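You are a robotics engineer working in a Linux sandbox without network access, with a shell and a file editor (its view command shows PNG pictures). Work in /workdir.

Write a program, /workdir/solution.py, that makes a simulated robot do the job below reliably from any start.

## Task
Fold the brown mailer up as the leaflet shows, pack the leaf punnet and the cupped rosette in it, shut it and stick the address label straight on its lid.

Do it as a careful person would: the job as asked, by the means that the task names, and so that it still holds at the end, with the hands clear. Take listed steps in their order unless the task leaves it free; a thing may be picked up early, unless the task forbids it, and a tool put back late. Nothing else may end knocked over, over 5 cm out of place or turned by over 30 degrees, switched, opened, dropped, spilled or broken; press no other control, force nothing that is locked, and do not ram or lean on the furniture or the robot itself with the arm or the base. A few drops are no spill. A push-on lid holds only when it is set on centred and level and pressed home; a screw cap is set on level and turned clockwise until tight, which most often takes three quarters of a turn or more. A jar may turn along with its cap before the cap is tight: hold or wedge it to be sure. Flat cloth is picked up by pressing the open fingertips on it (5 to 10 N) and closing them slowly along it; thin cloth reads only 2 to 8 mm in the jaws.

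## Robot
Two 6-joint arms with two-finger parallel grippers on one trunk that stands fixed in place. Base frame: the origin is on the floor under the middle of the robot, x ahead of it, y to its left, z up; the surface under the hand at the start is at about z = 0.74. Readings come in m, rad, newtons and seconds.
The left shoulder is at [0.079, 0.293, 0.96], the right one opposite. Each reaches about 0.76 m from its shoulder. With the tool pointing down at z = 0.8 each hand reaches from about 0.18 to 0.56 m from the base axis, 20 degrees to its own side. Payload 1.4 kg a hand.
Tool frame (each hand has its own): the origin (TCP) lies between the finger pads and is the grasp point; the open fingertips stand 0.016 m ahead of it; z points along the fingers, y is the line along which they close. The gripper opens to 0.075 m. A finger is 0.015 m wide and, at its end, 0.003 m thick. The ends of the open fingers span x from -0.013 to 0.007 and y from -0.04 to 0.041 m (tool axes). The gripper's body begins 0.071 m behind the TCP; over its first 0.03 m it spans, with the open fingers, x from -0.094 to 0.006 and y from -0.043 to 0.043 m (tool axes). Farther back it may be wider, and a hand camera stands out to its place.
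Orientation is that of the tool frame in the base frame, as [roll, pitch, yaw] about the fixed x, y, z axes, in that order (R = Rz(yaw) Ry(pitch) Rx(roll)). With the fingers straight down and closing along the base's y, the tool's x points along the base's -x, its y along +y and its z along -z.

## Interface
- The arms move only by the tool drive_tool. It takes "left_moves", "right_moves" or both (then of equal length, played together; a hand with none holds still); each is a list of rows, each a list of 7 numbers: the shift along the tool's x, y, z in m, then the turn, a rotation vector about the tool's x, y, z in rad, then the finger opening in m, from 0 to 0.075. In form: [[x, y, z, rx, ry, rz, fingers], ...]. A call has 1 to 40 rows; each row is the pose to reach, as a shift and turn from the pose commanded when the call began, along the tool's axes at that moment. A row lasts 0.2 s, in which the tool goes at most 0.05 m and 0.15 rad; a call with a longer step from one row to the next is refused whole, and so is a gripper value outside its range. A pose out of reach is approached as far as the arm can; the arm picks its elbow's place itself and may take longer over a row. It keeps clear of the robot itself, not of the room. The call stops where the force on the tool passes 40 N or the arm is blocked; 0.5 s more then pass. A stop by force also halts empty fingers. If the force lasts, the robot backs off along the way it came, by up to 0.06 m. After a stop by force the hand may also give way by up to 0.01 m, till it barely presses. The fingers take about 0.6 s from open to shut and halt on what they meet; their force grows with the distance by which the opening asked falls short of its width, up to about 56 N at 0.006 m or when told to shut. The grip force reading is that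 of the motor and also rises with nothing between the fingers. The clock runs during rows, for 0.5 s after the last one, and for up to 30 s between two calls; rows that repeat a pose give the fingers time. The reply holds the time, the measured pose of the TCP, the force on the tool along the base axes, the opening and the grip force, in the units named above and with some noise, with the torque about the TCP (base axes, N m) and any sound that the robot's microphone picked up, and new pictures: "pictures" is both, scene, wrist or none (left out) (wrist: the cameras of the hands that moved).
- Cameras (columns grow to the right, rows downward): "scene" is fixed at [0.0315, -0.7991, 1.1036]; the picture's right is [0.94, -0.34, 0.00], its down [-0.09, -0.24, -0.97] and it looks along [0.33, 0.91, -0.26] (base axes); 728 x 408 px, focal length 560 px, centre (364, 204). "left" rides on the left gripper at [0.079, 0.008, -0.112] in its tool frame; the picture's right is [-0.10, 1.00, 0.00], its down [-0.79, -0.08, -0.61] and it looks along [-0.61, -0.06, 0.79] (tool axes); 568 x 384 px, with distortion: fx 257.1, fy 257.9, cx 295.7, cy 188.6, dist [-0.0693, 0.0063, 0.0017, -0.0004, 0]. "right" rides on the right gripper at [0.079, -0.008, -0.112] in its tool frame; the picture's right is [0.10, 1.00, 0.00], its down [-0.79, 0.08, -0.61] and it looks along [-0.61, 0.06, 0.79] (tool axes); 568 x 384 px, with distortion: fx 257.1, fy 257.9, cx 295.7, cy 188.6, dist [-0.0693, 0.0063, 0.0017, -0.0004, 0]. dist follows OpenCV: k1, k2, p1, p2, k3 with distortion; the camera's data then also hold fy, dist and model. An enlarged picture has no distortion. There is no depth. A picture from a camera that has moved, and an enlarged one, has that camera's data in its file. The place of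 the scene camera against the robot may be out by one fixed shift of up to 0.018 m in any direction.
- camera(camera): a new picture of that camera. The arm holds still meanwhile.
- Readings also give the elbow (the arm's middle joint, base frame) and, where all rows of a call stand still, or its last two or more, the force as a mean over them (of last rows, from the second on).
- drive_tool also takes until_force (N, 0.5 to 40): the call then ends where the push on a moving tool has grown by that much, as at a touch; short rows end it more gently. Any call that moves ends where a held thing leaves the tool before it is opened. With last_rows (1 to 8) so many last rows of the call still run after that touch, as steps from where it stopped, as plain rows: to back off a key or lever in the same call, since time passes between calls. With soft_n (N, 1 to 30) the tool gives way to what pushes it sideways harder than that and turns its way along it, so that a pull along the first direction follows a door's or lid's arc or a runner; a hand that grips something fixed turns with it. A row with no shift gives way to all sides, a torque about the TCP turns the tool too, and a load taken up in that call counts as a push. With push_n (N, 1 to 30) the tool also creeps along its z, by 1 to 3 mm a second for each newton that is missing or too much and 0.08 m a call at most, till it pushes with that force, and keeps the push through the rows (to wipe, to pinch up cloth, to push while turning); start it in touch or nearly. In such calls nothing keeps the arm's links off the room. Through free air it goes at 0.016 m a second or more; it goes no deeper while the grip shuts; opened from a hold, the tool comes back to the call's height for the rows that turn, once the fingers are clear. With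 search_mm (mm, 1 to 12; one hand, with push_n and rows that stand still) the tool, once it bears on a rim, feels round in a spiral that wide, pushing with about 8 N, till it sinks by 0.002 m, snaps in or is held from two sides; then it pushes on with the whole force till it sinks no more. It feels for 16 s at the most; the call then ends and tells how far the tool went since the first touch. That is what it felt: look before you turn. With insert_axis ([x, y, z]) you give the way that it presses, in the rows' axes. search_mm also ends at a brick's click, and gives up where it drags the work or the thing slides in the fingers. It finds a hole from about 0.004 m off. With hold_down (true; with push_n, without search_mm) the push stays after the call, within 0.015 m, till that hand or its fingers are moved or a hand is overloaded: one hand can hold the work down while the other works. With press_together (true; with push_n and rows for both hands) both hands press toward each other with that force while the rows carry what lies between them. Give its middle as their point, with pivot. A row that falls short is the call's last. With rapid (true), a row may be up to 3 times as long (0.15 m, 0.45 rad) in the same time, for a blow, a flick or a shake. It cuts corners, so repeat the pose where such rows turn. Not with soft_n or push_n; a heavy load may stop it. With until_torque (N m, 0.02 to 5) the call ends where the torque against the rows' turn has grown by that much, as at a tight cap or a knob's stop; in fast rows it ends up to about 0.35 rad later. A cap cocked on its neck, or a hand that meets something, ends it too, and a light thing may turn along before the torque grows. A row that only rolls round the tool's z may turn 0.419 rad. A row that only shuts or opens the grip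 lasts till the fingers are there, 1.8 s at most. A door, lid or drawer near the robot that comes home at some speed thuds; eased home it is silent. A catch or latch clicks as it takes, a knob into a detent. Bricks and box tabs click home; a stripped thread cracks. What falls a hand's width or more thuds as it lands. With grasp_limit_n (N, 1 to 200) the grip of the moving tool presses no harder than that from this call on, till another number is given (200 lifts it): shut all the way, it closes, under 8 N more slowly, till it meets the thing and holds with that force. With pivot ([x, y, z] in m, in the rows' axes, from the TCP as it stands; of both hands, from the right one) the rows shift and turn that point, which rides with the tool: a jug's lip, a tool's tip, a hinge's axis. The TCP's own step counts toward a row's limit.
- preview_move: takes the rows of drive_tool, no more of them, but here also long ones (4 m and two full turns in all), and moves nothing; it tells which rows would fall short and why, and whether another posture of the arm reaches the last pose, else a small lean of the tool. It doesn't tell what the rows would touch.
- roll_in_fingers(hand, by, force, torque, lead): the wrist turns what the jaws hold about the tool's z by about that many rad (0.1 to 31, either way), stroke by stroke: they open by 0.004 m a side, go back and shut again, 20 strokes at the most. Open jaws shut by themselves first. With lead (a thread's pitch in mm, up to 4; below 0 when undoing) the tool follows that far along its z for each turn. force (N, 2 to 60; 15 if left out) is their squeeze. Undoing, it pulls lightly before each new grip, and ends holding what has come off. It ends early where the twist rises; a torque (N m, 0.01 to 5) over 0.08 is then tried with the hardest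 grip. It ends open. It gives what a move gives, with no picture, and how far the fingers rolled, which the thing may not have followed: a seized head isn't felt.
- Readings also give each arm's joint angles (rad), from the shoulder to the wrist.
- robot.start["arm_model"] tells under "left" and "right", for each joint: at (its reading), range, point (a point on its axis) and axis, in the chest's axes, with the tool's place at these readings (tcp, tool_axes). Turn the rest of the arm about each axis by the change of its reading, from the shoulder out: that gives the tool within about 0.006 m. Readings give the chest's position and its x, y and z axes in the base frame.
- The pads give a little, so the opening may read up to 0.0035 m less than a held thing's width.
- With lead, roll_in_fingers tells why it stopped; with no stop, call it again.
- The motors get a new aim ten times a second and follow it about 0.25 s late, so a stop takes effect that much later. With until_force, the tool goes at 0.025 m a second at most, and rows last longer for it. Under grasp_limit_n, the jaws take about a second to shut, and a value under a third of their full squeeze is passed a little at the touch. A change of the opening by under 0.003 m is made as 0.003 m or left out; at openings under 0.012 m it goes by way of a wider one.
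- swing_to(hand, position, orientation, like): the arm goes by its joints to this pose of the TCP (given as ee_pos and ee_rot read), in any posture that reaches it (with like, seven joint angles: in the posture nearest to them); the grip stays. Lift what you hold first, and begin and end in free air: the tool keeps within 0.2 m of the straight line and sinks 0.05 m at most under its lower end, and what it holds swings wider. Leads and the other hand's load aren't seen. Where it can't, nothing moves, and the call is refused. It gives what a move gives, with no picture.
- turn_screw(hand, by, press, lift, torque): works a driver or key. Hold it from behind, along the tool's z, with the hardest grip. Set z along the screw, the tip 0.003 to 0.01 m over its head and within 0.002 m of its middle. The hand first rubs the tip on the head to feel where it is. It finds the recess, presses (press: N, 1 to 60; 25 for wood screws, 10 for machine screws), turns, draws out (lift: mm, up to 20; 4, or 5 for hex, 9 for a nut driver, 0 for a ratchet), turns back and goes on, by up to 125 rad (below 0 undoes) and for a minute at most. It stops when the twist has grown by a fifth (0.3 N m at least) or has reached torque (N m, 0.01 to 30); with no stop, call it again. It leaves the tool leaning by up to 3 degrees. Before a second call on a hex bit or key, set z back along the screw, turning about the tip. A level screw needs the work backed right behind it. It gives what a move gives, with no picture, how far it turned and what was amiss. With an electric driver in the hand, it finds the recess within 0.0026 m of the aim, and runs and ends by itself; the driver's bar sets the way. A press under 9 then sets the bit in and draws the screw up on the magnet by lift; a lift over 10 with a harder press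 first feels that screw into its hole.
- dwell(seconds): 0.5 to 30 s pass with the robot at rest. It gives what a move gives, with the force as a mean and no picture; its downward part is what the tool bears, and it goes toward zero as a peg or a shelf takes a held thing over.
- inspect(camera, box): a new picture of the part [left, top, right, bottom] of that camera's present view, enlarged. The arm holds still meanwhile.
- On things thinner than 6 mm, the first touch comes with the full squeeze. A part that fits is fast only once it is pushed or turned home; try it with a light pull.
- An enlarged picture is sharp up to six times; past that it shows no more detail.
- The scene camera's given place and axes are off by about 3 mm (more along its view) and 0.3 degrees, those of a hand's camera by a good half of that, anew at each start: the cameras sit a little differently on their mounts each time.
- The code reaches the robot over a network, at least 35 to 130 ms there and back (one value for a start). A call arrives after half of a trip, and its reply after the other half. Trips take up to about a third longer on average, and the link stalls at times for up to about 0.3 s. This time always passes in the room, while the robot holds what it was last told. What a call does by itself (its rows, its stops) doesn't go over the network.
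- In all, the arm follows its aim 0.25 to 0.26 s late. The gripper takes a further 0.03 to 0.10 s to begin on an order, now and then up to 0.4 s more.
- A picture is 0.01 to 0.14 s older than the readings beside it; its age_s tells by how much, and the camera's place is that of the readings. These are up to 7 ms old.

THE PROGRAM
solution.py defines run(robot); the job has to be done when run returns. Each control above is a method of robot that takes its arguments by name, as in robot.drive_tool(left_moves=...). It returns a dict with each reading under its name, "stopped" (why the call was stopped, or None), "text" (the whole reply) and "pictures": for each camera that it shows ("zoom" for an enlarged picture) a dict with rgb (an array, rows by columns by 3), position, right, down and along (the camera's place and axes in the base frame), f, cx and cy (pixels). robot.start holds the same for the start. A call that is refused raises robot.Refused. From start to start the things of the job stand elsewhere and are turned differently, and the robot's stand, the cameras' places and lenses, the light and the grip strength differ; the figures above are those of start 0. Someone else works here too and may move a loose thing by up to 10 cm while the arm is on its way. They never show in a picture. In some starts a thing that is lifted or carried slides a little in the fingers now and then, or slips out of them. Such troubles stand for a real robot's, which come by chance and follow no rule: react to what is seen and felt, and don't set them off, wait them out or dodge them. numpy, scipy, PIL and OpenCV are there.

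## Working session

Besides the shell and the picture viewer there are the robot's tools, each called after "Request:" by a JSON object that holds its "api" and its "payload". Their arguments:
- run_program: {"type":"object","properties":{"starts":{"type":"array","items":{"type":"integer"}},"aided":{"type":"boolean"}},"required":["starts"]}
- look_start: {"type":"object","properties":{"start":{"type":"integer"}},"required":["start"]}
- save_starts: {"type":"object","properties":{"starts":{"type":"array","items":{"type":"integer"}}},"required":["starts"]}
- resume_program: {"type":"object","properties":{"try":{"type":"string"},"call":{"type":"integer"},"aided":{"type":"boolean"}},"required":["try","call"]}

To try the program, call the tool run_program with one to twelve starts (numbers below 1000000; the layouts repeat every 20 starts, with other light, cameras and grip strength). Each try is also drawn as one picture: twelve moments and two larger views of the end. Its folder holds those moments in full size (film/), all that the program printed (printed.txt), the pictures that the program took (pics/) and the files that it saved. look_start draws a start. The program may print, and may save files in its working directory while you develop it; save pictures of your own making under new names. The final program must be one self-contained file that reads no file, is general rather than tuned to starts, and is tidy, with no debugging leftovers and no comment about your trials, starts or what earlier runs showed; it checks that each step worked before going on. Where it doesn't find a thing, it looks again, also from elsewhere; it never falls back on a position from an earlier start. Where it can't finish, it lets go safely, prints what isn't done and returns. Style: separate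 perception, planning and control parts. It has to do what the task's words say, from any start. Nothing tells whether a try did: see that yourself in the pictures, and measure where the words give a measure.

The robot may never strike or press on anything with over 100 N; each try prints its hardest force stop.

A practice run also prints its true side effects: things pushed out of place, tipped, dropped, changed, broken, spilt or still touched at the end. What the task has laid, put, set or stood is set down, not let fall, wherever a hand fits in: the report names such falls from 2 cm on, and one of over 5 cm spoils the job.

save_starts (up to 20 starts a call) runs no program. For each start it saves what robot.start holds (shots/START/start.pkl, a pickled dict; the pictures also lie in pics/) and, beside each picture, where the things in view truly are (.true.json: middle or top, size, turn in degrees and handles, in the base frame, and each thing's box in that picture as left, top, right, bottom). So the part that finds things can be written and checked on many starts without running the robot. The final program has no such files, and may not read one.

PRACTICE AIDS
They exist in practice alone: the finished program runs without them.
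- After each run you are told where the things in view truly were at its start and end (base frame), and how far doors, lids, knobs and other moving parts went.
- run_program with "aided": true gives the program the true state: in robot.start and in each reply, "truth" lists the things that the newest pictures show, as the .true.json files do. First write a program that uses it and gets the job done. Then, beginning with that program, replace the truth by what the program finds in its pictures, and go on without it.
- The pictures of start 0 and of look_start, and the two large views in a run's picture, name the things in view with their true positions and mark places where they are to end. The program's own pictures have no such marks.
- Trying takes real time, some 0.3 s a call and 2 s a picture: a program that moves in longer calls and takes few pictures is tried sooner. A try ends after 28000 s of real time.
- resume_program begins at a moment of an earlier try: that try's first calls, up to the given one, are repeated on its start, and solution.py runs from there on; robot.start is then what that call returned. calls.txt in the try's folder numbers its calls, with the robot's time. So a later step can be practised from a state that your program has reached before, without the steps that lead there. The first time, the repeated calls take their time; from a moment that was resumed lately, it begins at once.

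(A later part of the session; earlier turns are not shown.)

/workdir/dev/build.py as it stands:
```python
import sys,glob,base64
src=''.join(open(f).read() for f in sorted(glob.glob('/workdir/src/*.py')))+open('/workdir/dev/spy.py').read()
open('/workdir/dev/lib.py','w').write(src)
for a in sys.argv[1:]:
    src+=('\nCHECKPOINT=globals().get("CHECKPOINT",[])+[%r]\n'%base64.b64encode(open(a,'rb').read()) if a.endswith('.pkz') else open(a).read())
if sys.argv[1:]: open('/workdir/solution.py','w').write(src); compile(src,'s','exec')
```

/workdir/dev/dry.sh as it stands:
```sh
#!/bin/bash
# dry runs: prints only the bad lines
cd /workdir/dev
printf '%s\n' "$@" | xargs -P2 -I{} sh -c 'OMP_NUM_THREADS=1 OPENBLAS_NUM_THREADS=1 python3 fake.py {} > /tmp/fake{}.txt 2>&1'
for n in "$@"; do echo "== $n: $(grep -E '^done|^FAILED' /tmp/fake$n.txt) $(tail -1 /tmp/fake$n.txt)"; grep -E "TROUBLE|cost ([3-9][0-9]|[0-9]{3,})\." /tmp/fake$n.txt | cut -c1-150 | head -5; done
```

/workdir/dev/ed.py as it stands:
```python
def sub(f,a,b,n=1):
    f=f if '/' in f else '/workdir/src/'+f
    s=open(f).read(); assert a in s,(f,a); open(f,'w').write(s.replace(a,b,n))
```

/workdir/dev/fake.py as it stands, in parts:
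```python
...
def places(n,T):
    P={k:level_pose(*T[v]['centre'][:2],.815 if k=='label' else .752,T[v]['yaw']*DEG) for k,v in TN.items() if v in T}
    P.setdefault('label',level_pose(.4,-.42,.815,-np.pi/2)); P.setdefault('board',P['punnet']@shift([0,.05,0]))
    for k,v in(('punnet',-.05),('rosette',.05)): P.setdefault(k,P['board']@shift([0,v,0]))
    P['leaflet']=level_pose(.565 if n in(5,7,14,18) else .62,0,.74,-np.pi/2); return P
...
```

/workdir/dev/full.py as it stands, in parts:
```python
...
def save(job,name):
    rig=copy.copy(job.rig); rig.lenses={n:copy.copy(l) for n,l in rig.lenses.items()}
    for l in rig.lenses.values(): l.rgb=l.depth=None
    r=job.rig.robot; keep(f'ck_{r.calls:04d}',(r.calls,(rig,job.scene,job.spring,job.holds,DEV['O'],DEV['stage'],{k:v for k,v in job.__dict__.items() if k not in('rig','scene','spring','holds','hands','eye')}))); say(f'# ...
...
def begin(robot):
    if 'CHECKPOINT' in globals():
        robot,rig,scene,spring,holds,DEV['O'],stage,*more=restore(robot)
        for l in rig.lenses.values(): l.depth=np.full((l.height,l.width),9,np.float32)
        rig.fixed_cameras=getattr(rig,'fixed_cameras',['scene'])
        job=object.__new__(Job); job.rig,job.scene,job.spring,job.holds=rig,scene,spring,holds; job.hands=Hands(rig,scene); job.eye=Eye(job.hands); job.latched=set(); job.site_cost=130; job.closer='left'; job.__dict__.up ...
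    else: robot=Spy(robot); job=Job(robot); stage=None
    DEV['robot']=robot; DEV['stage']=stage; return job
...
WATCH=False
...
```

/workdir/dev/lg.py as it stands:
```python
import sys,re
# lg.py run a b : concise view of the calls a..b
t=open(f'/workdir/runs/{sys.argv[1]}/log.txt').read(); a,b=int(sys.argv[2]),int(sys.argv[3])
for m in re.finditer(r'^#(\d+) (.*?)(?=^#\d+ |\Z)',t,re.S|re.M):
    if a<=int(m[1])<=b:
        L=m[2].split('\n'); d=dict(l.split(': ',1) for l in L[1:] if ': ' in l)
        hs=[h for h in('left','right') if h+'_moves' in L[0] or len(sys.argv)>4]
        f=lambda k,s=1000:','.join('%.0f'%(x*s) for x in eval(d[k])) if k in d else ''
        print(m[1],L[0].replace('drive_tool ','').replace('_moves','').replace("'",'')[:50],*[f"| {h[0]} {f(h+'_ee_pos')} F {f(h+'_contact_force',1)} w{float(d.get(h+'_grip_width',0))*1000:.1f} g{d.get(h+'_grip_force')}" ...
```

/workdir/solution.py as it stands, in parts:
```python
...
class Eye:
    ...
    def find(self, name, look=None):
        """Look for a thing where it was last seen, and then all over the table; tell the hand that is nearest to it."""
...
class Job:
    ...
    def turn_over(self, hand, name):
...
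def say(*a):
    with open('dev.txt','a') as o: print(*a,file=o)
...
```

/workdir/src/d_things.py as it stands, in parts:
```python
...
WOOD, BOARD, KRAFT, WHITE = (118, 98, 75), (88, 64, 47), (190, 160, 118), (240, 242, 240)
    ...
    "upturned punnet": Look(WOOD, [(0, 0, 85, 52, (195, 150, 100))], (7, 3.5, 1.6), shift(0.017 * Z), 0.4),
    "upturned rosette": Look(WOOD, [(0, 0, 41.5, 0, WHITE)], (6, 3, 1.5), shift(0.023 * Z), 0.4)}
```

```bash
cd /workdir/dev; python3 - <<'E'
from ed import sub
sub('d_things.py','[(0, 0, 43, 0, WHITE)]','[(0, 0, 41.5, 0, WHITE)]')
E
cat > r2.py <<'E'
USE_TRUTH=False; WATCH=0
def run(robot):
    job=begin(robot)
    try:
        job.turn_over(job.eye.find('rosette','upturned rosette'),'rosette')
        job.eye.find('rosette')
        say('FOUND',job.scene.places['rosette'][:3,3])
    except Trouble as e: say('TROUBLE',e)
    save(job,'end')
E
python3 build.py; ls ../runs/126_start78/*.pkz; python3 build.py full.py r2.py ../runs/126_start78/ck_0494.pkz; ls -la ../solution.py; sed -n 490,500p ../runs/126_start78/calls.txt | cut -c1-150
```

```text
../runs/126_start78/ck_0068.pkz
../runs/126_start78/ck_0114.pkz
../runs/126_start78/ck_0165.pkz
../runs/126_start78/ck_0187.pkz
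../runs/126_start78/ck_0190.pkz
../runs/126_start78/ck_0219.pkz
../runs/126_start78/ck_0234.pkz
../runs/126_start78/ck_0265.pkz
../runs/126_start78/ck_0317.pkz
../runs/126_start78/ck_0348.pkz
../runs/126_start78/ck_0357.pkz
../runs/126_start78/ck_0366.pkz
../runs/126_start78/ck_0394.pkz
../runs/126_start78/ck_0428.pkz
../runs/126_start78/ck_0445.pkz
../runs/126_start78/ck_0463.pkz
../runs/126_start78/ck_0494.pkz
../runs/126_start78/ck_0556.pkz
../runs/126_start78/ck_0619.pkz
../runs/126_start78/ck_0681.pkz
../runs/126_start78/ck_0741.pkz
../runs/126_start78/lk_0054.pkz
../runs/126_start78/lk_0056.pkz
../runs/126_start78/lk_0058.pkz
../runs/126_start78/lk_0060.pkz
../runs/126_start78/lk_0062.pkz
../runs/126_start78/lk_0064.pkz
../runs/126_start78/lk_0066.pkz
../runs/126_start78/lk_0068.pkz
../runs/126_start78/lk_0447.pkz
../runs/126_start78/lk_0452.pkz
../runs/126_start78/lk_0465.pkz
../runs/126_start78/lk_0474.pkz
../runs/126_start78/lk_0496.pkz
../runs/126_start78/lk_0498.pkz
../runs/126_start78/lk_0500.pkz
../runs/126_start78/lk_0502.pkz
../runs/126_start78/lk_0504.pkz
../runs/126_start78/lk_0506.pkz
../runs/126_start78/lk_0509.pkz
../runs/126_start78/lk_0512.pkz
../runs/126_start78/lk_0514.pkz
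../runs/126_start78/lk_0516.pkz
../runs/126_start78/lk_0518.pkz
../runs/126_start78/lk_0520.pkz
../runs/126_start78/lk_0524.pkz
../runs/126_start78/lk_0526.pkz
../runs/126_start78/lk_0529.pkz
../runs/126_start78/lk_0531.pkz
../runs/126_start78/lk_0533.pkz
../runs/126_start78/lk_0535.pkz
../runs/126_start78/lk_0537.pkz
../runs/126_start78/lk_0539.pkz
../runs/126_start78/lk_0541.pkz
../runs/126_start78/lk_0543.pkz
../runs/126_start78/lk_0545.pkz
../runs/126_start78/lk_0558.pkz
../runs/126_start78/lk_0560.pkz
../runs/126_start78/lk_0562.pkz
../runs/126_start78/lk_0564.pkz
../runs/126_start78/lk_0566.pkz
../runs/126_start78/lk_0568.pkz
../runs/126_start78/lk_0571.pkz
../runs/126_start78/lk_0574.pkz
../runs/126_start78/lk_0576.pkz
../runs/126_start78/lk_0578.pkz
../runs/126_start78/lk_0580.pkz
../runs/126_start78/lk_0582.pkz
../runs/126_start78/lk_0584.pkz
../runs/126_start78/lk_0586.pkz
../runs/126_start78/lk_0588.pkz
../runs/126_start78/lk_0590.pkz
../runs/126_start78/lk_0592.pkz
../runs/126_start78/lk_0594.pkz
../runs/126_start78/lk_0596.pkz
../runs/126_start78/lk_0598.pkz
../runs/126_start78/lk_0600.pkz
../runs/126_start78/lk_0602.pkz
../runs/126_start78/lk_0604.pkz
../runs/126_start78/lk_0621.pkz
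../runs/126_start78/lk_0623.pkz
../runs/126_start78/lk_0625.pkz
../runs/126_start78/lk_0627.pkz
../runs/126_start78/lk_0629.pkz
../runs/126_start78/lk_0631.pkz
../runs/126_start78/lk_0633.pkz
../runs/126_start78/lk_0635.pkz
../runs/126_start78/lk_0637.pkz
../runs/126_start78/lk_0639.pkz
../runs/126_start78/lk_0641.pkz
../runs/126_start78/lk_0643.pkz
../runs/126_start78/lk_0646.pkz
../runs/126_start78/lk_0648.pkz
../runs/126_start78/lk_0650.pkz
../runs/126_start78/lk_0652.pkz
../runs/126_start78/lk_0654.pkz
../runs/126_start78/lk_0656.pkz
../runs/126_start78/lk_0658.pkz
../runs/126_start78/lk_0660.pkz
../runs/126_start78/lk_0662.pkz
../runs/126_start78/lk_0664.pkz
../runs/126_start78/lk_0666.pkz
../runs/126_start78/lk_0683.pkz
../runs/126_start78/lk_0685.pkz
../runs/126_start78/lk_0687.pkz
../runs/126_start78/lk_0689.pkz
../runs/126_start78/lk_0691.pkz
../runs/126_start78/lk_0693.pkz
../runs/126_start78/lk_0695.pkz
../runs/126_start78/lk_0697.pkz
../runs/126_start78/lk_0699.pkz
../runs/126_start78/lk_0701.pkz
../runs/126_start78/lk_0703.pkz
../runs/126_start78/lk_0705.pkz
../runs/126_start78/lk_0707.pkz
../runs/126_start78/lk_0709.pkz
../runs/126_start78/lk_0711.pkz
../runs/126_start78/lk_0713.pkz
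../runs/126_start78/lk_0716.pkz
../runs/126_start78/lk_0719.pkz
../runs/126_start78/lk_0721.pkz
../runs/126_start78/lk_0723.pkz
../runs/126_start78/lk_0725.pkz
../runs/126_start78/lk_0727.pkz
../runs/126_start78/lk_0730.pkz
../runs/126_start78/tr_0085.pkz
../runs/126_start78/tr_0093.pkz
../runs/126_start78/tr_0114.pkz
../runs/126_start78/tr_0134.pkz
../runs/126_start78/tr_0165.pkz
../runs/126_start78/tr_0187.pkz
../runs/126_start78/tr_0205.pkz
../runs/126_start78/tr_0219.pkz
../runs/126_start78/tr_0234.pkz
../runs/126_start78/tr_0244.pkz
../runs/126_start78/tr_0265.pkz
../runs/126_start78/tr_0283.pkz
../runs/126_start78/tr_0317.pkz
../runs/126_start78/tr_0332.pkz
../runs/126_start78/tr_0348.pkz
../runs/126_start78/tr_0357.pkz
../runs/126_start78/tr_0366.pkz
../runs/126_start78/tr_0375.pkz
../runs/126_start78/tr_0394.pkz
../runs/126_start78/tr_0428.pkz
../runs/126_start78/tr_0437.pkz
../runs/126_start78/tr_0450.pkz
../runs/126_start78/tr_0459.pkz
../runs/126_start78/tr_0468.pkz
../runs/126_start78/tr_0483.pkz
../runs/126_start78/tr_0490.pkz
../runs/126_start78/tr_0552.pkz
../runs/126_start78/tr_0615.pkz
../runs/126_start78/tr_0677.pkz
../runs/126_start78/tr_0737.pkz
-rw-r--r-- 1 agent agent 215406 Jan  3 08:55 ../solution.py
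490 1746.9 s inspect
491 1749.2 s drive_tool
492 1751.0 s drive_tool
493 1753.8 s drive_tool
494 1758.8 s drive_tool
495 1762.4 s drive_tool
496 1762.6 s inspect
497 1766.3 s drive_tool
498 1766.7 s camera
499 1770.1 s drive_tool
500 1770.5 s inspect
```

```bash
cd /workdir/dev; (nohup ./dry.sh 16 3 > /tmp/dry_a.txt 2>&1 &) ; echo started
```

```text
started
```

Request:
{"api": "resume_program", "payload": {"try": "126_start78", "call": 494}}

```text
start 78: the program ran to its end; ended at 1833 s after 36 calls; force stops 0; side effects: none; picture: runs/127_start78/film.png
truly, at the start (base frame, m): brown mailer middle [0.255, 0.098, 0.741], turned -87.0 degrees; leaf punnet middle [0.408, 0.406, 0.76], turned 63.0 degrees; brown mailer inside top [0.259, 0.098, 0.743], turned -87.0 degrees; cupped rosette middle [0.319, 0.451, 0.763], turned 63.0 degrees; address label middle [0.303, -0.256, 0.815], turned -101.0 degrees; brown mailer right outer wall middle [0.26, -0.017, 0.741], turned to -0.0 degrees (shut 90.0, open 0.0); brown mailer right wall top middle [0.262, -0.052, 0.741], turned to -0.0 degrees (shut 90.0, open 0.0); brown mailer right back ear middle [0.338, 0.0, 0.741], turned to 0.0 degrees (shut 90.0, open 0.0); brown mailer right front ear middle [0.181, -0.007, 0.741], turned to -0.0 degrees (shut 90.0, open 0.0); brown mailer right inner wall middle [0.263, -0.086, 0.741], turned to -0.0 degrees (shut 90.0, open 0.0); brown mailer back wall middle [0.336, 0.101, 0.741], turned to -0.0 degrees (shut 90.0, open 0.0); small brown potting board middle [0.363, 0.428, 0.746], turned 63.0 degrees; brown mailer front wall middle [0.175, 0.094, 0.741], turned to 0.0 degrees (shut 90.0, open 0.0); brown mailer right lid wing middle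 [0.418, 0.01, 0.741], turned to 0.0 degrees (shut 90.0, open 0.0); brown mailer left inner wall middle [0.247, 0.281, 0.741], turned to -0.0 degrees (shut 90.0, open 0.0); brown mailer lid middle [0.414, 0.105, 0.741], turned to -0.0 degrees (shut 90.0, open 0.0)
truly, at the end (base frame, m): brown mailer middle [0.381, 0.003, 0.741], turned -95.0 degrees; leaf punnet middle [0.408, 0.406, 0.76], turned 63.0 degrees; brown mailer inside top [0.385, 0.003, 0.743], turned -95.0 degrees; cupped rosette middle [0.37, 0.3, 0.751], turned -147.0 degrees; address label middle [0.303, -0.256, 0.815], turned -101.0 degrees; small brown potting board middle [0.363, 0.428, 0.746], turned 63.0 degrees; brown mailer left lid wing middle [0.441, 0.092, 0.851], turned to -1.0 degrees (shut 90.0, open 0.0); brown mailer left wall top middle [0.388, 0.083, 0.804], turned to 94.1 degrees (shut 90.0, open 0.0); brown mailer left outer wall middle [0.389, 0.086, 0.773], turned to 89.6 degrees (shut 90.0, open 0.0); brown mailer left inner wall middle [0.388, 0.079, 0.773], turned to 85.2 degrees (shut 90.0, open 0.0); brown mailer lid middle [0.432, -0.002, 0.852], turned to -1.5 degrees (shut 90.0, open 0.0); label feeder middle [0.349, -0.265, 0.777], turned -101.0 degrees; brown mailer back wall middle [0.43, -0.002, 0.773], turned to 89.5 degrees (shut 90.0, open 0.0); brown mailer front wall middle [0.332, 0.008, 0.773], turned to 89.8 degrees (shut 90.0, open 0.0); brown mailer tuck flap middle [0.434, -0.002, 0.927], turned to 0.2 degrees (shut 90.0, open 0.0); brown mailer right lid wing middle [0.423, -0.096, 0.851], turned to 0.1 degrees (shut 90.0, open 0.0)
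truly, parts that move: brown mailer right outer wall turns from 90 (shut) to 0 (open) degrees: -0 at the start, -0.1 to 90.5 on the way, 89.6 at the end; brown mailer right wall top turns from 90 (shut) to 0 (open) degrees: -0 at the start, -0.3 to 99.3 on the way, 94.7 at the end; brown mailer right back ear turns from 90 (shut) to 0 (open) degrees: 0 at the start, -30.5 to 156.3 on the way, 89.4 at the end; brown mailer right front ear turns from 90 (shut) to 0 (open) degrees: -0 at the start, -6.7 to 161.2 on the way, 89.4 at the end; brown mailer right inner wall turns from 90 (shut) to 0 (open) degrees: -0 at the start, -0 to 110.7 on the way, 84.6 at the end; brown mailer back wall turns from 90 (shut) to 0 (open) degrees: -0 at the start, -0 to 148.9 on the way, 89.5 at the end; brown mailer front wall turns from 90 (shut) to 0 (open) degrees: 0 at the start, 0 to 99.6 on the way, 89.8 at the end; brown mailer right lid wing turns from 90 (shut) to 0 (open) degrees: 0 at the start, 0 to 0.1 on the way, 0.1 at the end
```

```bash
cd /workdir; cat /tmp/dry_a.txt; cat runs/127_start78/dev.txt | cut -c1-170; ls runs/127_start78/pics | tail -5; cd dev; python3 lg.py 127_start78 0 600 | tail -40 | cut -c1-170
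```

```text
== 16: done sticking the label on #399 end real 231 t=1272
== 3: done sticking the label on #407 end real 233 t=1301
  #496 look upturned rosette 0.03 r=0.02 (351 416 -114)
  #498 look upturned rosette 0.27 r=0.23 (410 429 -131)
  #500 look upturned rosette 0.01 r=0.34 (417 426 -12)
  #502 look upturned rosette 0.27 r=0.49 (374 298 -65)
  #504 look upturned rosette 0.01 r=0.56 (371 297 70)
  #530 look rosette 0.03 r=0.46 (367 300 -105)
FOUND [0.37 0.3  0.74]
#530 end t=1833
561_left.png
563_zoom.json
563_zoom.png
590_zoom.json
590_zoom.png
495 {left: 13} | l 396,420,843 F -3,-0,0 w33.0 g0.1
496 inspect {camera: left, box: 4}
497 {left: 13} | l 361,425,956 F 3,1,-0 w33.0 g0.0
498 camera {camera: left}
499 {left: 7} | l 412,403,890 F -3,1,-0 w33.0 g0.0
500 inspect {camera: left, box: 4}
501 {left: 10} | l 399,274,951 F 3,-0,-0 w33.0 g0.0
502 camera {camera: left}
503 {left: 7} | l 355,255,870 F 0,0,1 w33.0 g0.0
504 inspect {camera: left, box: 4}
505 {left: 21} | l 367,308,806 F 1,0,2 w75.0 g0.0
506 {left: 7} | l 365,308,757 F 0,-0,2 w75.0 g0.1
507 {left: 2} | l 366,308,756 F -0,-2,1 w75.0 g0.1
508 {left: 2} | l 365,310,756 F 1,-2,-2 w75.0 g0.1
509 {left: 2} | l 364,308,755 F -1,-0,-3 w75.0 g0.0
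510 {left: 2} | l 366,307,756 F 0,1,-2 w75.0 g0.0
511 {left: 10, grasp_limit_n: 3} | l 369,308,758 F -1,1,-0 w45.8 g5.1
512 {left: 28} | l 378,292,789 F -3,1,2 w45.8 g4.6
513 {left: 2} | l 377,292,791 F 3,-1,-2 w45.8 g4.8
514 {left: 2} | l 375,291,791 F 5,-1,-1 w45.8 g5.8
515 {left: 2} | l 377,291,789 F -3,2,1 w45.8 g5.6
516 {left: 2} | l 374,292,790 F 4,-1,-1 w45.8 g5.0
517 {left: 7} | l 374,291,775 F -2,2,2 w45.8 g4.0
518 {left: 4} | l 375,292,775 F -2,1,1 w74.8 g0.1
519 {left: 20} | l 364,309,768 F 1,0,2 w74.8 g0.1
520 {left: 2} | l 367,306,769 F -2,1,1 w74.8 g0.0
521 {left: 2} | l 367,308,769 F 1,1,-1 w74.8 g0.0
522 {left: 10, grasp_limit_n: 3} | l 368,308,769 F 0,1,-1 w46.4 g5.5
523 {left: 27} | l 376,292,789 F -3,1,1 w46.4 g5.7
524 {left: 2} | l 376,293,791 F -4,1,0 w46.4 g5.8
525 {left: 2} | l 375,293,791 F -4,2,1 w46.4 g6.1
526 {left: 10} | l 374,294,767 F -4,2,3 w46.4 g6.1
527 {left: 4} | l 374,293,768 F -0,-1,1 w75.0 g0.0
528 {left: 11} | l 376,294,823 F -0,-0,-2 w75.0 g0.0
529 {left: 10} | l 408,278,828 F 4,-1,-2 w75.0 g0.1
530 inspect {camera: left, box: 4}
```

```bash
cd /workdir; cat src/a_geom.py src/b_body.py src/b_box.py src/b_scene.py
```

```text
import contextlib
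import copy
import itertools
import re
from functools import partial

import cv2
import numpy as np
from scipy.optimize import least_squares
from scipy.spatial.distance import cdist
from scipy.spatial.transform import Rotation

# ======================================================================
# Geometry and arm kinematics
# ======================================================================

X, Y, Z = np.eye(3)
MM = 0.001
DEG = np.pi / 180
HANDS = ("left", "right")
OTHER = {"left": "right", "right": "left"}


class Trouble(Exception):
    """A step cannot be done, or did not work."""


def unit(v):
    v = np.asarray(v, float)
    return v / np.linalg.norm(v)


def rot_about(k, angle):
    """Rotations about the k-th axis; like most functions here, for one angle or for an array of them."""
    i, j = (k + 1) % 3, (k + 2) % 3
    R = np.zeros(np.shape(angle) + (3, 3))
    R[..., k, k] = 1
    R[..., i, i] = R[..., j, j] = np.cos(angle)
    R[..., j, i] = np.sin(angle)
    R[..., i, j] = -R[..., j, i]
    return R


rot_x, rot_y, rot_z = (partial(rot_about, k) for k in range(3))


def from_rotvec(v):
    return cv2.Rodrigues(np.array(v, float))[0]


def to_rotvec(R):
    return Rotation.from_matrix(R).as_rotvec()


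def pose(R, p):
    T = np.zeros(np.broadcast_shapes(np.shape(R)[:-2], np.shape(p)[:-1]) + (4, 4))
    T[..., :3, :3], T[..., :3, 3], T[..., 3, 3] = R, p, 1
    return T


def shift(p):
    return pose(np.eye(3), p)


def twist(x):
    """The pose made of the shift x[:3] and the rotation vector x[3:6]."""
    return pose(from_rotvec(x[3:6]), x[:3])


def untwist(T):
    return np.concatenate([T[..., :3, 3], to_rotvec(T[..., :3, :3])], -1)


inv = np.linalg.inv


def level_pose(x, y, z, yaw):
    return pose(rot_z(yaw), np.stack(np.broadcast_arrays(x, y, z), -1))


def grid(*ranges):
    """All combinations of the values, one array for each range."""
    return [values.ravel() for values in np.meshgrid(*ranges)]


def apply(T, points):
    points = np.asarray(points, float)
    offset = T[..., None, :3, 3] if points.ndim > 1 else T[..., :3, 3]
    return points @ T[..., :3, :3].swapaxes(-1, -2) + offset


def heading(a):
    return np.array([np.cos(a), np.sin(a), 0.0])


def yaw_of(T):
    return np.arctan2(T[..., 1, 0], T[..., 0, 0])


def wrap(a):
    return (a + np.pi) % (2 * np.pi) - np.pi


DOWN = np.diag([-1.0, 1.0, -1.0])
SHOULDER = {"left": np.array([0.06, 0.3, 0.96]), "right": np.array([0.06, -0.3, 0.96])}
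SHOULDER_OFFSET, UPPER_ARM, WRIST_LINK = 0.02, 0.264, 0.074
FOREARM, FOREARM_BEND = np.hypot(0.245, 0.06), np.arctan2(0.06, 0.245)
WRIST_TO_TCP = np.array([0.044, 0.0, 0.1663])
JOINT_LOW = np.array([-2.58, -1.535, FOREARM_BEND + 0.2, -1.535, 0.035, -2.059])
JOINT_HIGH = np.array([2.58, 2.059, 3.054, 1.535, 3.106, 2.059])
TIP = np.array([-0.001, 0.0, 0.016])


def chain(hand, q):
    """Points on the six joint axes, the axes, and the pose of the TCP."""
    q1, q2, q3, q4, q5, q6 = np.moveaxis(q, -1, 0)
    turret = rot_z(q1)
    shoulder = SHOULDER[hand] + turret[..., 0] * SHOULDER_OFFSET
    elbow = shoulder + (turret @ rot_y(q2))[..., 2] * UPPER_ARM
    wrist = elbow + (turret @ rot_y(q2 + q3 - FOREARM_BEND))[..., 2] * FOREARM
    pitched = turret @ rot_y(q2 + q3 + q4 - np.pi)
    centre = wrist - pitched[..., 2] * WRIST_LINK
    yawed = pitched @ rot_x(np.pi / 2 - q5)
    R = yawed @ rot_z(-q6) @ DOWN
    points = np.stack([np.broadcast_to(SHOULDER[hand], centre.shape), shoulder, elbow, wrist, centre, centre], -2)
    directions = np.stack([turret[..., 2], *[turret[..., 1]] * 3, -pitched[..., 0], -yawed[..., 2]], -2)
    return points, directions, pose(R, centre + R @ WRIST_TO_TCP)


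def forward(hand, q):
    return chain(hand, q)[2]


def push_torque(hand, q, push):
    """The torque that each joint gives for a push of the fingertips."""
    points, directions, T = chain(hand, q)
    return np.cross(directions, apply(T, TIP)[..., None, :] - points) @ push


def inverse(hand, T):
    """Joint angles for a pose of the TCP. Where the arm is too short, it is stretched toward the pose."""
    R = T[..., :3, :3]
    x, y, z = np.moveaxis(T[..., :3, 3] - R @ WRIST_TO_TCP - SHOULDER[hand], -1, 0)
    turret = np.arctan2(y, x)
    local = rot_z(-turret) @ R
    yaw = -np.arcsin(np.clip(local[..., 1, 2], -1, 1))
    pitch = np.arctan2(-local[..., 0, 2], -local[..., 2, 2])
    out, up = np.hypot(x, y) - SHOULDER_OFFSET + WRIST_LINK * np.sin(pitch), z + WRIST_LINK * np.cos(pitch)
    bend = np.arccos(np.clip((out * out + up * up - UPPER_ARM ** 2 - FOREARM ** 2) / (2 * UPPER_ARM * FOREARM), -1, 1))
    q2 = np.arctan2(out, up) - np.arctan2(FOREARM * np.sin(bend), UPPER_ARM + FOREARM * np.cos(bend))
    q3 = bend + FOREARM_BEND
    rest = rot_x(yaw) @ rot_y(-pitch) @ local @ DOWN
    roll = -np.arctan2(rest[..., 1, 0], rest[..., 0, 0])
    return np.stack([turret, q2, q3, pitch + np.pi - q2 - q3, yaw + np.pi / 2, roll], -1)


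def joint_margin(q):
    return np.minimum(q - JOINT_LOW, JOINT_HIGH - q).min(-1)


def gravity_torque(hand, q):
    """A rough figure for the torque that the arm's own weight puts on each joint."""
    points, directions, T = chain(hand, q)
    p, torque = np.moveaxis(points, -2, 0), np.zeros(np.shape(q))
    for mass, centre, count in ((1.5, (p[1] + p[2]) / 2, 2), (1.0, (p[2] + p[3]) / 2, 3), (0.8, p[4], 4),
                                (0.75, p[4] + 0.07 * T[..., :3, 2], 6)):
        lever = centre[..., None, :] - points
        torque[..., :count] += 9.81 * mass * (directions[..., 1] * lever[..., 0] - directions[..., 0] * lever[..., 1])[..., :count]
    return torque


def read_pose(reply, hand):
    return pose(Rotation.from_euler("xyz", reply[hand + "_ee_rot"]).as_matrix(), reply[hand + "_ee_pos"])


def tip_pose(R, p, point=TIP):
    """The pose of the TCP that puts a point of the tool at p."""
    return pose(R, np.asarray(p, float) - R @ point)


def blend(A, B, t, point=TIP):
    """A pose between A and B, such that the given point of the tool goes straight."""
    R = A[:3, :3] @ from_rotvec(t * to_rotvec(A[:3, :3].T @ B[:3, :3]))
    return tip_pose(R, (1 - t) * apply(A, point) + t * apply(B, point), point)



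# ======================================================================
# The robot's shape, as balls
# ======================================================================

def ball_row(a, b, count):
    """Evenly spaced balls (x, y, z, radius) from a to b, given in mm."""
    return np.linspace(a, b, count) * MM


FINGER_BALLS = np.vstack([
    ball_row((-1, 1.5, 12, 4.5), (-3, 5, -17, 7.5), 5), ball_row((-5, 7, -28, 9.5), (-8, 12, -58, 13), 3),
    ball_row((-10, 2, 4, 4.5), (-33, 5, -21, 6), 5), ball_row((-19, 5, -18, 8), (-30, 11, -56, 13), 3),
    ball_row((-40, 6, -32, 8), (-58, 9, -50, 10), 3), ball_row((-52, 12, -60, 12), (-88, 11, -61, 10), 3)])
PALM_BALLS = np.vstack([
    *(ball_row((-82, y, -80, 14), (-6, y, -80, 14), 5) for y in (-30, 0, 30)),
    ball_row((-44, 0, -105, 33), (-44, 0, -166, 35), 3), ball_row((-82, 0, -98, 16), (-82, 0, -98, 16), 1)])
CAMERA_BALLS = {hand: np.vstack([ball_row((0, 0, -118, 9), (62, 6 * side, -120, 8), 5),
                                 ball_row((82, 8 * side, -120, 17), (82, 8 * side, -120, 17), 1)])
                for hand, side in (("left", 1), ("right", -1))}
WRIST_BALLS = np.vstack([ball_row((72, 0, 0, 40), (62, 0, 35, 40), 2), ball_row((0, 0, 74, 46), (30, 0, 60, 40), 2)])
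FOREARM_BALLS = ball_row((-60, 0, 0, 42), (-60, 0, 245, 38), 6)
UPPER_ARM_BALLS = ball_row((0, 0, 0, 50), (0, 0, 264, 50), 5)
RAIL_BALLS = ball_row((-12, -24, -66, 12), (-12, 24, -66, 12), 5)
ARM_FEET = np.vstack([ball_row((0, 0, -80, 55), (0, 0, -20, 60), 3) + [*SHOULDER[hand], 0] for hand in HANDS])


def hand_balls(hand, opening):
    """The gripper in its tool frame."""
    finger = FINGER_BALLS + [0, opening / 2, 0, 0]
    return np.vstack([finger, finger * [1, -1, 1, 1], PALM_BALLS, CAMERA_BALLS[hand]])


def moved_balls(T, balls):
    centres = apply(T, balls[:, :3])
    return np.concatenate([centres, np.broadcast_to(balls[:, 3:], centres.shape[:-1] + (1,))], -1)


def arm_balls(hand, q, opening):
    """Gripper, wrist, forearm and upper arm in the base frame."""
    points, directions, T = chain(hand, q)
    back, side = -directions[..., 4, :], directions[..., 3, :]
    wrist = pose(np.stack([back, side, np.cross(back, side)], -1), points[..., 4, :])
    forearm = pose(rot_z(q[..., 0]) @ rot_y(q[..., 1] + q[..., 2]), points[..., 2, :])
    upper_arm = pose(rot_z(q[..., 0]) @ rot_y(q[..., 1]), points[..., 1, :])
    return np.concatenate([moved_balls(T, hand_balls(hand, opening)), moved_balls(wrist, WRIST_BALLS),
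                           moved_balls(forearm, FOREARM_BALLS), moved_balls(upper_arm, UPPER_ARM_BALLS)], -2)


def gap_between(a, b):
    """The least distance between the balls `a` (or each of several such sets) and the balls `b`."""
    flat = a.reshape(-1, 4)
    gaps = np.concatenate([(cdist(flat[k:k + 500, :3], b[:, :3]) - b[:, 3]).min(1) for k in range(0, len(flat), 500)])
    return (gaps.reshape(a.shape[:-1]) - a[..., 3]).min(-1)


def behind_balls(eyes, points, balls):
    """Which of the points (columns) the balls hide from each eye (rows)."""
    rays, centres = points - eyes[:, None], balls[:, :3] - eyes[:, None]
    lengths = np.linalg.norm(rays, axis=2, keepdims=True)
    along = rays / lengths @ centres.swapaxes(1, 2)
    beside = (centres ** 2).sum(2)[:, None] - along ** 2
    return ((along > 0) & (along < lengths) & (beside < balls[:, 3] ** 2)).any(2)


class Slab:
    """A convex outline in the plane z = 0 of some frame, with a thickness."""

    def __init__(self, outline, thickness):
        corners = cv2.convexHull(np.array(outline, np.float32)[:, :2].copy())[:, 0].astype(float)
        sides = np.roll(corners, -1, 0) - corners
        normals = sides[:, ::-1] * [1, -1] / np.linalg.norm(sides, axis=1, keepdims=True)
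        self.corners, self.thickness = corners, thickness
        self.planes = np.vstack([(0, 0, 1, 0), np.c_[normals, np.zeros(len(sides)), -(normals * corners).sum(1)]])


def cuboid(length, width, height):
    return Slab(np.array([(1, 1), (-1, 1), (-1, -1), (1, -1)]) * [length / 2, width / 2], height)


class Blocks:
    """Obstacles by name, each a pose and a slab."""

    def __init__(self, slabs):
        self.names = list(slabs)
        self.planes = [(slab.planes @ inv(T)).astype(np.float32) for T, slab in slabs.values()]
        self.half = [np.float32(slab.thickness / 2) for _, slab in slabs.values()]

    def distances(self, balls):
        """The distance of each ball (columns) from each obstacle (rows)."""
        centres, radii = np.c_[balls[:, :3], np.ones(len(balls))].T.astype(np.float32), balls[:, 3].astype(np.float32)
        rows = []
        for planes, half in zip(self.planes, self.half):
            heights = planes @ centres
            beside, above = heights[1:].max(0), np.abs(heights[0]) - half
            outside = np.sqrt(np.maximum(beside, 0) ** 2 + np.maximum(above, 0) ** 2)
            rows.append(outside + np.minimum(np.maximum(beside, above), 0) - radii)
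        return np.array(rows)

    def gaps(self, balls):
        """The least distance of each obstacle from a set of balls, or from each of several sets."""
        return self.distances(balls.reshape(-1, 4)).reshape(-1, *balls.shape[:-1]).min(-1)

    def cover(self, eye, points):
        """Which points are hidden from the eye."""
        rays, hidden = (points - eye).T.astype(np.float32), np.zeros(len(points), bool)
        for planes, half in zip(self.planes, self.half):
            planes = np.vstack([planes[0] * sign - [0, 0, 0, half] for sign in (1, -1)] + [planes[1:]])
            closing = planes[:, :3] @ rays
            at = -(planes @ [*eye, 1])[:, None] / np.where(closing == 0, 1e-9, closing)
            hidden |= np.where(closing < 0, at, 0).max(0) < np.where(closing < 0, 1, at).min(0, initial=1)
        return hidden


PLINTH = (shift([0.0, 0.0, 0.82]), cuboid(0.36, 1.1, 0.1))
TRUNK = {"plinth": PLINTH, "mast": (shift([-0.067, 0.0, 1.4]), cuboid(0.11, 0.11, 1.1)),
         **{hand + " shoulder": (shift(SHOULDER[hand]), cuboid(0.14, 0.14, 0.16)) for hand in HANDS}}
TABLE_TOP, CARD = 0.74, 0.003



# ======================================================================
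# The mailer: panels on creases. Its frame has u to the right, v toward the lid and w up.
# ======================================================================

BACKING = 0.03
RIDGE, WALL_WIDTH = 0.08, 0.0098
LID_TOP = 63.5


class Panel:
    """A panel of the blank: its outline when flat, and the crease on which it folds up (given in mm)."""

    def __init__(self, parent, crease, outward, outline):
        self.parent = parent
        self.outward = np.array([*outward, 0.0])
        self.axis = np.cross(self.outward, Z)
        self.crease = self.outward * crease * MM
        self.outline = np.c_[np.array(outline) * MM, np.zeros(len(outline))]
        self.slab, self.thick_slab = Slab(self.outline, CARD), Slab(self.outline, CARD + BACKING)

    def fold(self, angle):
        R = from_rotvec(self.axis * angle)
        return pose(R, self.crease - R @ self.crease)


def mirrored(half):
    return [*half, *((-u, v) for u, v in half[::-1])]


PANELS = {
    "base": Panel(None, 0, (0, 1), mirrored([(83.3, -49), (83.3, 49)])),
    "front": Panel("base", 49, (0, -1), mirrored([(80, -49), (80, -112.9), (11.5, -112.9), (8, -104)])),
    "back": Panel("base", 49, (0, 1), mirrored([(80, 49), (80, 112.9), (72.3, 112.9), (72.3, 111.6)])),
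    "lid": Panel("back", 111.6, (0, 1), mirrored([(72.2, 111.6), (72.2, 206.4)])),
    "tuck": Panel("lid", 206.4, (0, 1), mirrored([(67.6, 206.4), (67.6, 245), (66.2, 251), (61.4, 258.6),
                                                  (54, 263.7), (48, 265)]))}
SIDE = {"left": -1, "right": 1}
for side_name, side_sign in SIDE.items():
    for part, holder, place, corners in (
            ("outer", "base", 83.3, [(83.3, -50.6), (147.6, -50.6), (147.6, 50.6), (83.3, 50.6)]),
            ("top", side_name + " outer", 146.3, [(146.3, -46.5), (153.1, -46.5), (153.1, 46.5), (146.3, 46.5)]),
            ("inner", side_name + " top", 153.1, [(153.1, -46.5), (214.6, -43.7), (214.6, 43.7), (153.1, 46.5)]),
            ("front ear", "front", 80, [(80, -53.3), (80, -110.2), (100.3, -109.3), (125.1, -94.6), (125.1, -56.9),
                                        (121.3, -53.3)]),
            ("back ear", "back", 80, [(80, 53.3), (121.3, 53.3), (125.1, 56.9), (125.1, 94.6), (100.3, 109.3),
                                      (80, 110.2)]),
            ("wing", "lid", 72.2, [(72.2, 116.4), (81, 117.1), (90.6, 120.7), (106, 131.8), (126.3, 155.8),
                                   (126.3, 182.1), (72.2, 201.4)])):
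        PANELS[f"{side_name} {part}"] = Panel(holder, place, (side_sign, 0), [(side_sign * u, v) for u, v in corners])
CREASES = list(PANELS)[1:]


def family(name):
    """A panel and all that hang on it."""
    return [name, *(member for child, panel in PANELS.items() if panel.parent == name for member in family(child))]


def side_parts(side):
    return family(side + " outer")


class Mailer:
    """Where the mailer is, and how far each crease is folded."""

    def __init__(self, T, angles=None):
        self.pose = T
        self.angles = {name: 0.0 for name in PANELS} | (angles or {})

    def folded(self, **degrees):
        return Mailer(self.pose, self.angles | {name: angle * DEG for name, angle in degrees.items()})

    def placed(self, T):
        return Mailer(T, self.angles)

    def site(self):
        """Its pose without any tilt."""
        return level_pose(*self.pose[:2, 3], TABLE_TOP + CARD / 2, yaw_of(self.pose))

    def degrees(self, name):
        return self.angles[name] / DEG

    def toward(self, other, t):
        angles = {name: a + t * (other.angles[name] - a) for name, a in self.angles.items()}
        return Mailer(blend(self.pose, other.pose, t, np.zeros(3)), angles)

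    def poses(self):
        """For each panel, what takes its points from the flat blank to the base frame."""
        poses = {None: self.pose}
        for name, panel in PANELS.items():
            poses[name] = poses[panel.parent] @ panel.fold(self.angles[name])
        return poses

    def boxes(self):
        poses = self.poses()
        return {name: (poses[name], panel.slab) for name, panel in PANELS.items()}


# ======================================================================
# The things round the mailer
# ======================================================================

BOARD_TOP, FEEDER_TOP, LEAFLET_LEAN = 0.752, 0.815, 30 * DEG
LABEL_SIZE = np.array([62, 72]) * MM
SHAPES = {
    "leaflet": (pose(rot_x(-LEAFLET_LEAN), np.zeros(3)) @ shift([0, 0.05, 0.16]), cuboid(0.44, 0.1, 0.32)),
    "feeder": (shift([0, 0.047, -0.038]), cuboid(0.12, 0.118, 0.075)),
    "label": (np.eye(4), cuboid(*LABEL_SIZE, 0.002)),
    "board": (shift([0, 0, -0.006]), cuboid(0.13, 0.22, 0.012)),
    "punnet": (shift([0, 0, 0.0085]), cuboid(0.085, 0.052, 0.017)),
    "rosette": (shift([0, 0, 0.0115]), cuboid(0.048, 0.048, 0.023))}
EVERYTHING = [*SHAPES, "far side"]
UNEXPLORED = {"table top": (shift([0.5, 0, TABLE_TOP]), cuboid(2, 2, 0.17)),
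              "far side": (level_pose(0.53, 0, TABLE_TOP, -np.pi / 2) @ SHAPES["leaflet"][0], cuboid(2, 0.1, 0.32))}


class Scene:
    """Where the mailer and the other things are, as far as is known; what is packed has its pose in the mailer's frame."""

    def __init__(self):
        self.mailer = Mailer(level_pose(0.32, 0, TABLE_TOP + CARD / 2, -np.pi / 2))
        self.places, self.packed = {}, {}
        self.unexplored = set(UNEXPLORED)

    def things(self, without=()):
        """The obstacles besides the mailer, and where there may be some that have not been seen yet."""
        places = ({"feeder": self.places["label"]} if "label" in self.places else {}) | self.places
        found = {name: (T @ SHAPES[name][0], SHAPES[name][1]) for name, T in places.items()}
        found |= {name: UNEXPLORED[name] for name in self.unexplored}
        return {name: block for name, block in found.items() if name not in without}

    def in_box(self, T):
        return (np.abs((inv(self.mailer.pose) @ T)[:2, 3]) < [0.06, 0.035]).all()

    def level_at(self, T):
        """The height of what lies under a pose: the mailer's floor, the board or the table."""
        if self.in_box(T):
            return TABLE_TOP + CARD
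        on_board = "board" not in self.places or (np.abs((inv(self.places["board"]) @ T)[:2, 3]) < [0.07, 0.115]).all()
        return BOARD_TOP if on_board else TABLE_TOP
```

View /workdir/runs/127_start78/pics/590_zoom.png

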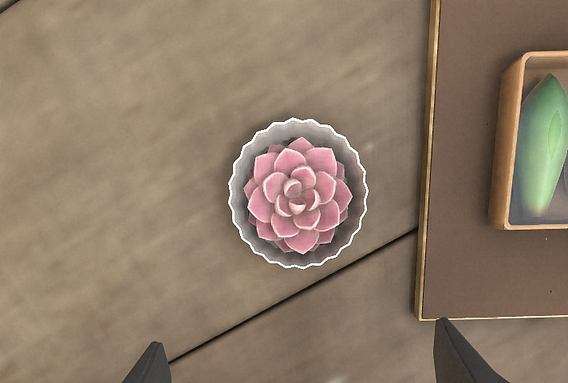

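```bash
cd /workdir; cat src/*.py > /tmp/final.py; python3 - <<'E'
import ast,re,collections
src=open('/tmp/final.py').read(); t=ast.parse(src)
words=collections.Counter(re.findall(r'[A-Za-z_]\w*',src))
defs=[]
for n in ast.walk(t):
    if isinstance(n,(ast.FunctionDef,ast.ClassDef)): defs.append(n.name)
for n in t.body:
    if isinstance(n,ast.Assign):
        for x in n.targets:
            defs+= [m.id for m in ast.walk(x) if isinstance(m,ast.Name)]
    if isinstance(n,(ast.Import,ast.ImportFrom)): defs+=[a.asname or a.name for a in n.names]
used=collections.Counter()
for n in ast.walk(t):
    if isinstance(n,ast.Name) and isinstance(n.ctx,ast.Load): used[n.id]+=1
    if isinstance(n,ast.Attribute) and isinstance(n.ctx,ast.Load): used[n.attr]+=1
print('unused',[d for d in defs if not used[d] and not d.startswith('__')])
top=[n.name for n in t.body if isinstance(n,(ast.FunctionDef,ast.ClassDef))]
print('dups',[k for k,v in collections.Counter(top).items() if v>1])
# unused attributes
st={n.attr for n in ast.walk(t) if isinstance(n,ast.Attribute) and isinstance(n.ctx,ast.Store)}
print('attrs',[a for a in st if not used[a]])
# unused args / locals
for f in ast.walk(t):
    if isinstance(f,ast.FunctionDef):
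        loads={n.id for n in ast.walk(f) if isinstance(n,ast.Name) and isinstance(n.ctx,ast.Load)}
        args=[a.arg for a in f.args.args+f.args.kwonlyargs]
        stores={n.id for n in ast.walk(f) if isinstance(n,ast.Name) and isinstance(n.ctx,ast.Store)}
        u=[a for a in list(args)+list(stores) if a not in loads and a not in('self','_')]
        if u: print(f.name,u)
L=src.split('\n'); print(len(L),'lines; >130:',sum(len(l)>130 for l in L),'>140:',sum(len(l)>140 for l in L), max(map(len,L)))
print([i for i in range(len(L)-3) if L[i]==L[i+1]==L[i+2]==''])
E
grep -n -i -E "\b(trial|debug|todo|start [0-9]|earlier run|truth|open\(|pickle|np\.save|imwrite)" /tmp/final.py; grep -n "print(" /tmp/final.py; grep -n "#" /tmp/final.py | grep -v "# ===" | cut -c1-140
```

```text
unused ['on_level']
dups []
attrs []
3247 lines; >130: 26 >140: 2 148
[184, 304, 1976]
925:                trial = copy.copy(best)
926:                trial.spreads, trial.loose = best.spreads | {name: 50 * DEG}, [*best.loose, name]
927:                trial = trial._with_angles([member for member in family(name) if member in trial.loose])
928:                if (trial.rating() > best.rating() + 3 and max(trial.support([name]), trial.support(family(name))) > 0.27
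929:                        and borders(trial.mailer)[0, :, 2].min() > TABLE_TOP - 0.01):
930:                    best = trial
980:        trials = [copy.copy(self) for _ in range(1 + any(PANELS[name].parent in names for name in names))]
981:        for trial, apart in zip(trials, ([], names)):
984:                    trial._find_angle(name, blur, others)
986:                    trial._polish(width)
987:        return max(trials, key=Tracker.rating)
2616:                print(f"{what}: {trouble}; looking again")
3245:        print(f"Giving up: {trouble}. Not done: {', '.join(stages)}.")
14:# Geometry and arm kinematics
189:# The robot's shape, as balls
309:# The mailer: panels on creases. Its frame has u to the right, v toward the lid and w up.
406:# The things round the mailer
449:# Perception: cameras
539:# Perception: the flat blank, and the calibration of the arms against it
737:# Perception: the other things, by their patterns of colour
835:# Perception: the partly folded mailer, by the borders of its panels
1044:# Planning: free ways for the arms
1109:# Planning: strokes of a hand on the mailer
1288:# Planning: where the mailer should lie for the next strokes, and how to drag it there
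1398:# Control
1657:# Planning: the folds. Each is a list of keys for the hand on the given side of the mailer.
1927:# Planning: the goods
1981:# Planning: the lid
2134:# Planning: the label. Its frame has u to the right and v toward its heading, like the mailer's.
2191:# Control: moves and strokes in the scene
2377:# Perception: where to look, and keeping the scene up to date
2580:# The job
2669:    # ------------------------------------------------------------------ holding the mailer, and moving it
2752:    # ------------------------------------------------------------------ the front and back walls
2812:    # ------------------------------------------------------------------ the sides
2931:    # ------------------------------------------------------------------ the goods
3065:    # ------------------------------------------------------------------ the lid
3164:    # ------------------------------------------------------------------ the label
```

```bash
cd /workdir; cat dev/build.py; grep -n "on_level" -A4 src/c_cam.py; grep -ln "on_level" dev/*.py | head; awk 'length>135 {print FILENAME": "FNR": "$0}' src/*.py; head -30 src/f_ctl.py; sed -n 80,100p src/d_track.py;  sed -n 142,156p src/d_track.py; head -24 src/l_eye.py
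```

```text
import sys,glob,base64
src=''.join(open(f).read() for f in sorted(glob.glob('/workdir/src/*.py')))+open('/workdir/dev/spy.py').read()
open('/workdir/dev/lib.py','w').write(src)
for a in sys.argv[1:]:
    src+=('\nCHECKPOINT=globals().get("CHECKPOINT",[])+[%r]\n'%base64.b64encode(open(a,'rb').read()) if a.endswith('.pkz') else open(a).read())
if sys.argv[1:]: open('/workdir/solution.py','w').write(src); compile(src,'s','exec')
47:    def on_level(self, pixels, z):
48-        rays = self.rays(pixels)
49-        return self.pose[:3, 3] + rays * ((z - self.pose[2, 3]) / rays[..., 2:3])
50-
51-    def hide(self, balls):
dev/lib.py
dev/lib_old.py
dev/t1.py
src/d_things.py: 89:     "leaflet": Look((125, 105, 85), [(0, 159, 430, 318, (205, 192, 168))], (24, 12, 6), pose(rot_x(np.pi / 2 - LEAFLET_LEAN), np.zeros(3))),
src/d_track.py: 138:             u, v, yaw = grid(*(np.arange(-span, span + 1e-6, by * blur) for span, by in ((reach, 1.6 * MM), (reach, 1.6 * MM), (turn, 0.8 * DEG))))
src/d_track.py: 143:                     ratings += edges.strength(*edges.place(np.array([apply(moves, p) for p in points[:, part]], np.float32)), blur).sum(1)
src/d_track.py: 177:         astray = np.r_[untwist(inv(self.expected.pose) @ self.mailer.pose), [self.mailer.angles[n] - self.expected.angles[n] for n in self.spreads],
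src/e_stroke.py: 267:     """For each hand, a pose in the mailer's frame at which its fingertip can press and take the blank, or the shut box, to the goal."""
src/i_lid.py: 154:     return [Key(mailer, "back", (u, 125, -60)), Key(mailer, "back", (u, 80, -70), stop=True), Key(mailer, "back", (u, 80, -4), rigid=True)]
src/j_label.py: 44:         return Key(mailer, "base", (LABEL_PLACE + u, v + free - back, LID_TOP + w), ways=rot_x(-slope * DEG) @ held[:3, :3].T, **options)
src/m_job.py: 70:         square = [name for side in self.latched for name in (*side_parts(side), side + " front ear", side + " back ear", "front", "back")]
src/m_job.py: 116:         best, site, worker = min(((*self.site_for(partial(plan, hand), usual)[::-1], hand) for hand in HANDS), key=lambda found: found[0])
src/m_job.py: 617:                 self.drag_for(lambda _, box, **options: [self.hands.plan(hand, lay_label(box, held), NO_ARM, **options)], usual_site(0.4))

# ======================================================================
# Control
# ======================================================================

OPEN = 0.075
STIFFNESS = np.array([80.0, 80.0, 80.0, 10.0, 10.0, 10.0])
FRICTION = np.array([0.38, 0.18, 0.39, 0.78, 0.78, 0.75]) * DEG
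FRICTION_PER_TORQUE = np.array([0.0, 0.14, 0.12, 0.0, 0.0, 0.0]) * DEG
HABIT_SPREAD = np.r_[np.full(6, 0.25), np.full(6, 0.03), 0.07]


class Arm:
    """What is known of one arm, and the commands that make up for its friction."""

    def __init__(self, hand, reply):
        self.hand = hand
        self.calibration = Calibration(hand)
        self.commanded = read_pose(reply, hand)
        self.joints = inverse(hand, self.commanded)
        self.aim = self.joints.copy()
        self.sense = np.zeros(6)
        self.bias = np.zeros(6)
        self.push = np.zeros(3)
        self.habits, self.habit_slopes, self.lessons = np.zeros(13), np.zeros((6, 13)), []
        self.opening = self.width = reply[hand + "_grip_width"]
        self.goal = self.tool()

    def tool(self):
        """The true pose of the TCP."""
    def __init__(self, maps, expected, spreads, things):
        self.mailer = self.expected = expected
        self.maps, self.things = list(map(copy.copy, maps)), things
        self.loose = [name for name in CREASES if spreads.get(name, 0) > 3]
        self.spreads = {name: (spreads.get(name) or 1.0) * DEG for name in CREASES}
        self.free = [name for name in CREASES if spreads.get(name) != 0]

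    def fit(self, reach, turn):
        """Search within `reach` and the angle `turn` of the expected pose; tell the best fit."""
        self.reach, self.turn = reach, turn
        self._find_pose()
        best = self._with_angles(self.loose)
        for name in self.free:
            if best.refuted(name) and best.support() > 0.2:
                trial = copy.copy(best)
                trial.spreads, trial.loose = best.spreads | {name: 50 * DEG}, [*best.loose, name]
                trial = trial._with_angles([member for member in family(name) if member in trial.loose])
                if (trial.rating() > best.rating() + 3 and max(trial.support([name]), trial.support(family(name))) > 0.27
                        and borders(trial.mailer)[0, :, 2].min() > TABLE_TOP - 0.01):
                    best = trial
        return best
                for part in np.array_split(which[::1 + len(which) // 240], 1 + len(moves) // 3000):
                    ratings += edges.strength(*edges.place(np.array([apply(moves, p) for p in points[:, part]], np.float32)), blur).sum(1)
            self.mailer = self.mailer.placed(moves[ratings.argmax()] @ self.mailer.pose)
            points, reach, turn = borders(self.mailer), 0.012, 6 * DEG

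    def _with_angles(self, names):
        """The better of two fits: each crease is first told by its own panel, or by all that hang on it."""
        trials = [copy.copy(self) for _ in range(1 + any(PANELS[name].parent in names for name in names))]
        for trial, apart in zip(trials, ([], names)):
            for blur, widths, others in ((2.5, (3, 2, 1.5), apart), (1, (1.5, 1, 1, 0.7, 0.7), [])):
                for name in names:
                    trial._find_angle(name, blur, others)
                for width in widths:
                    trial._polish(width)
        return max(trials, key=Tracker.rating)


# ======================================================================
# Perception: where to look, and keeping the scene up to date
# ======================================================================

VIEW_WAYS = orientation_grid(40, 16, 52 * DEG)
OUTER_SPOTS = [(0.42, 0.32), (0.33, 0.25), (0.5, 0.2), (0.35, 0.45), (0.4, 0.0)]
TRACKING_BEARINGS = [(0.35, -0.25, 1), (1, -0.3, 1), (0, -0.8, 1), (-0.2, 0.2, 1)]
USUAL_SIDE = {"rosette": "left", "punnet": "left", "label": "right"}


class Eye:
    def __init__(self, hands):
        self.hands, self.rig, self.scene = hands, hands.rig, hands.scene
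        self.sightings, self.blanks = [], []

    def viewpoints(self, hand, target, distances, above_centre=0.36):
        """Poses of a hand whose camera looks at the target past the fingers, and what each costs."""
        sight = unit([0, -above_centre, 1])
        poses = np.concatenate([tip_pose(VIEW_WAYS, target, apply(self.rig.mounts[hand], sight * d)) for d in distances])
        judge = self.hands.judge(hand, self.rig[OTHER[hand]].balls() + [0, 0, 0, 0.025])
        over_plinth = (poses @ self.rig.mounts[hand])[:, 0, 3] < 0.19
        return poses, judge.cost(poses, self.rig[hand].width, self.scene.mailer.boxes()) + 20 * over_plinth
```

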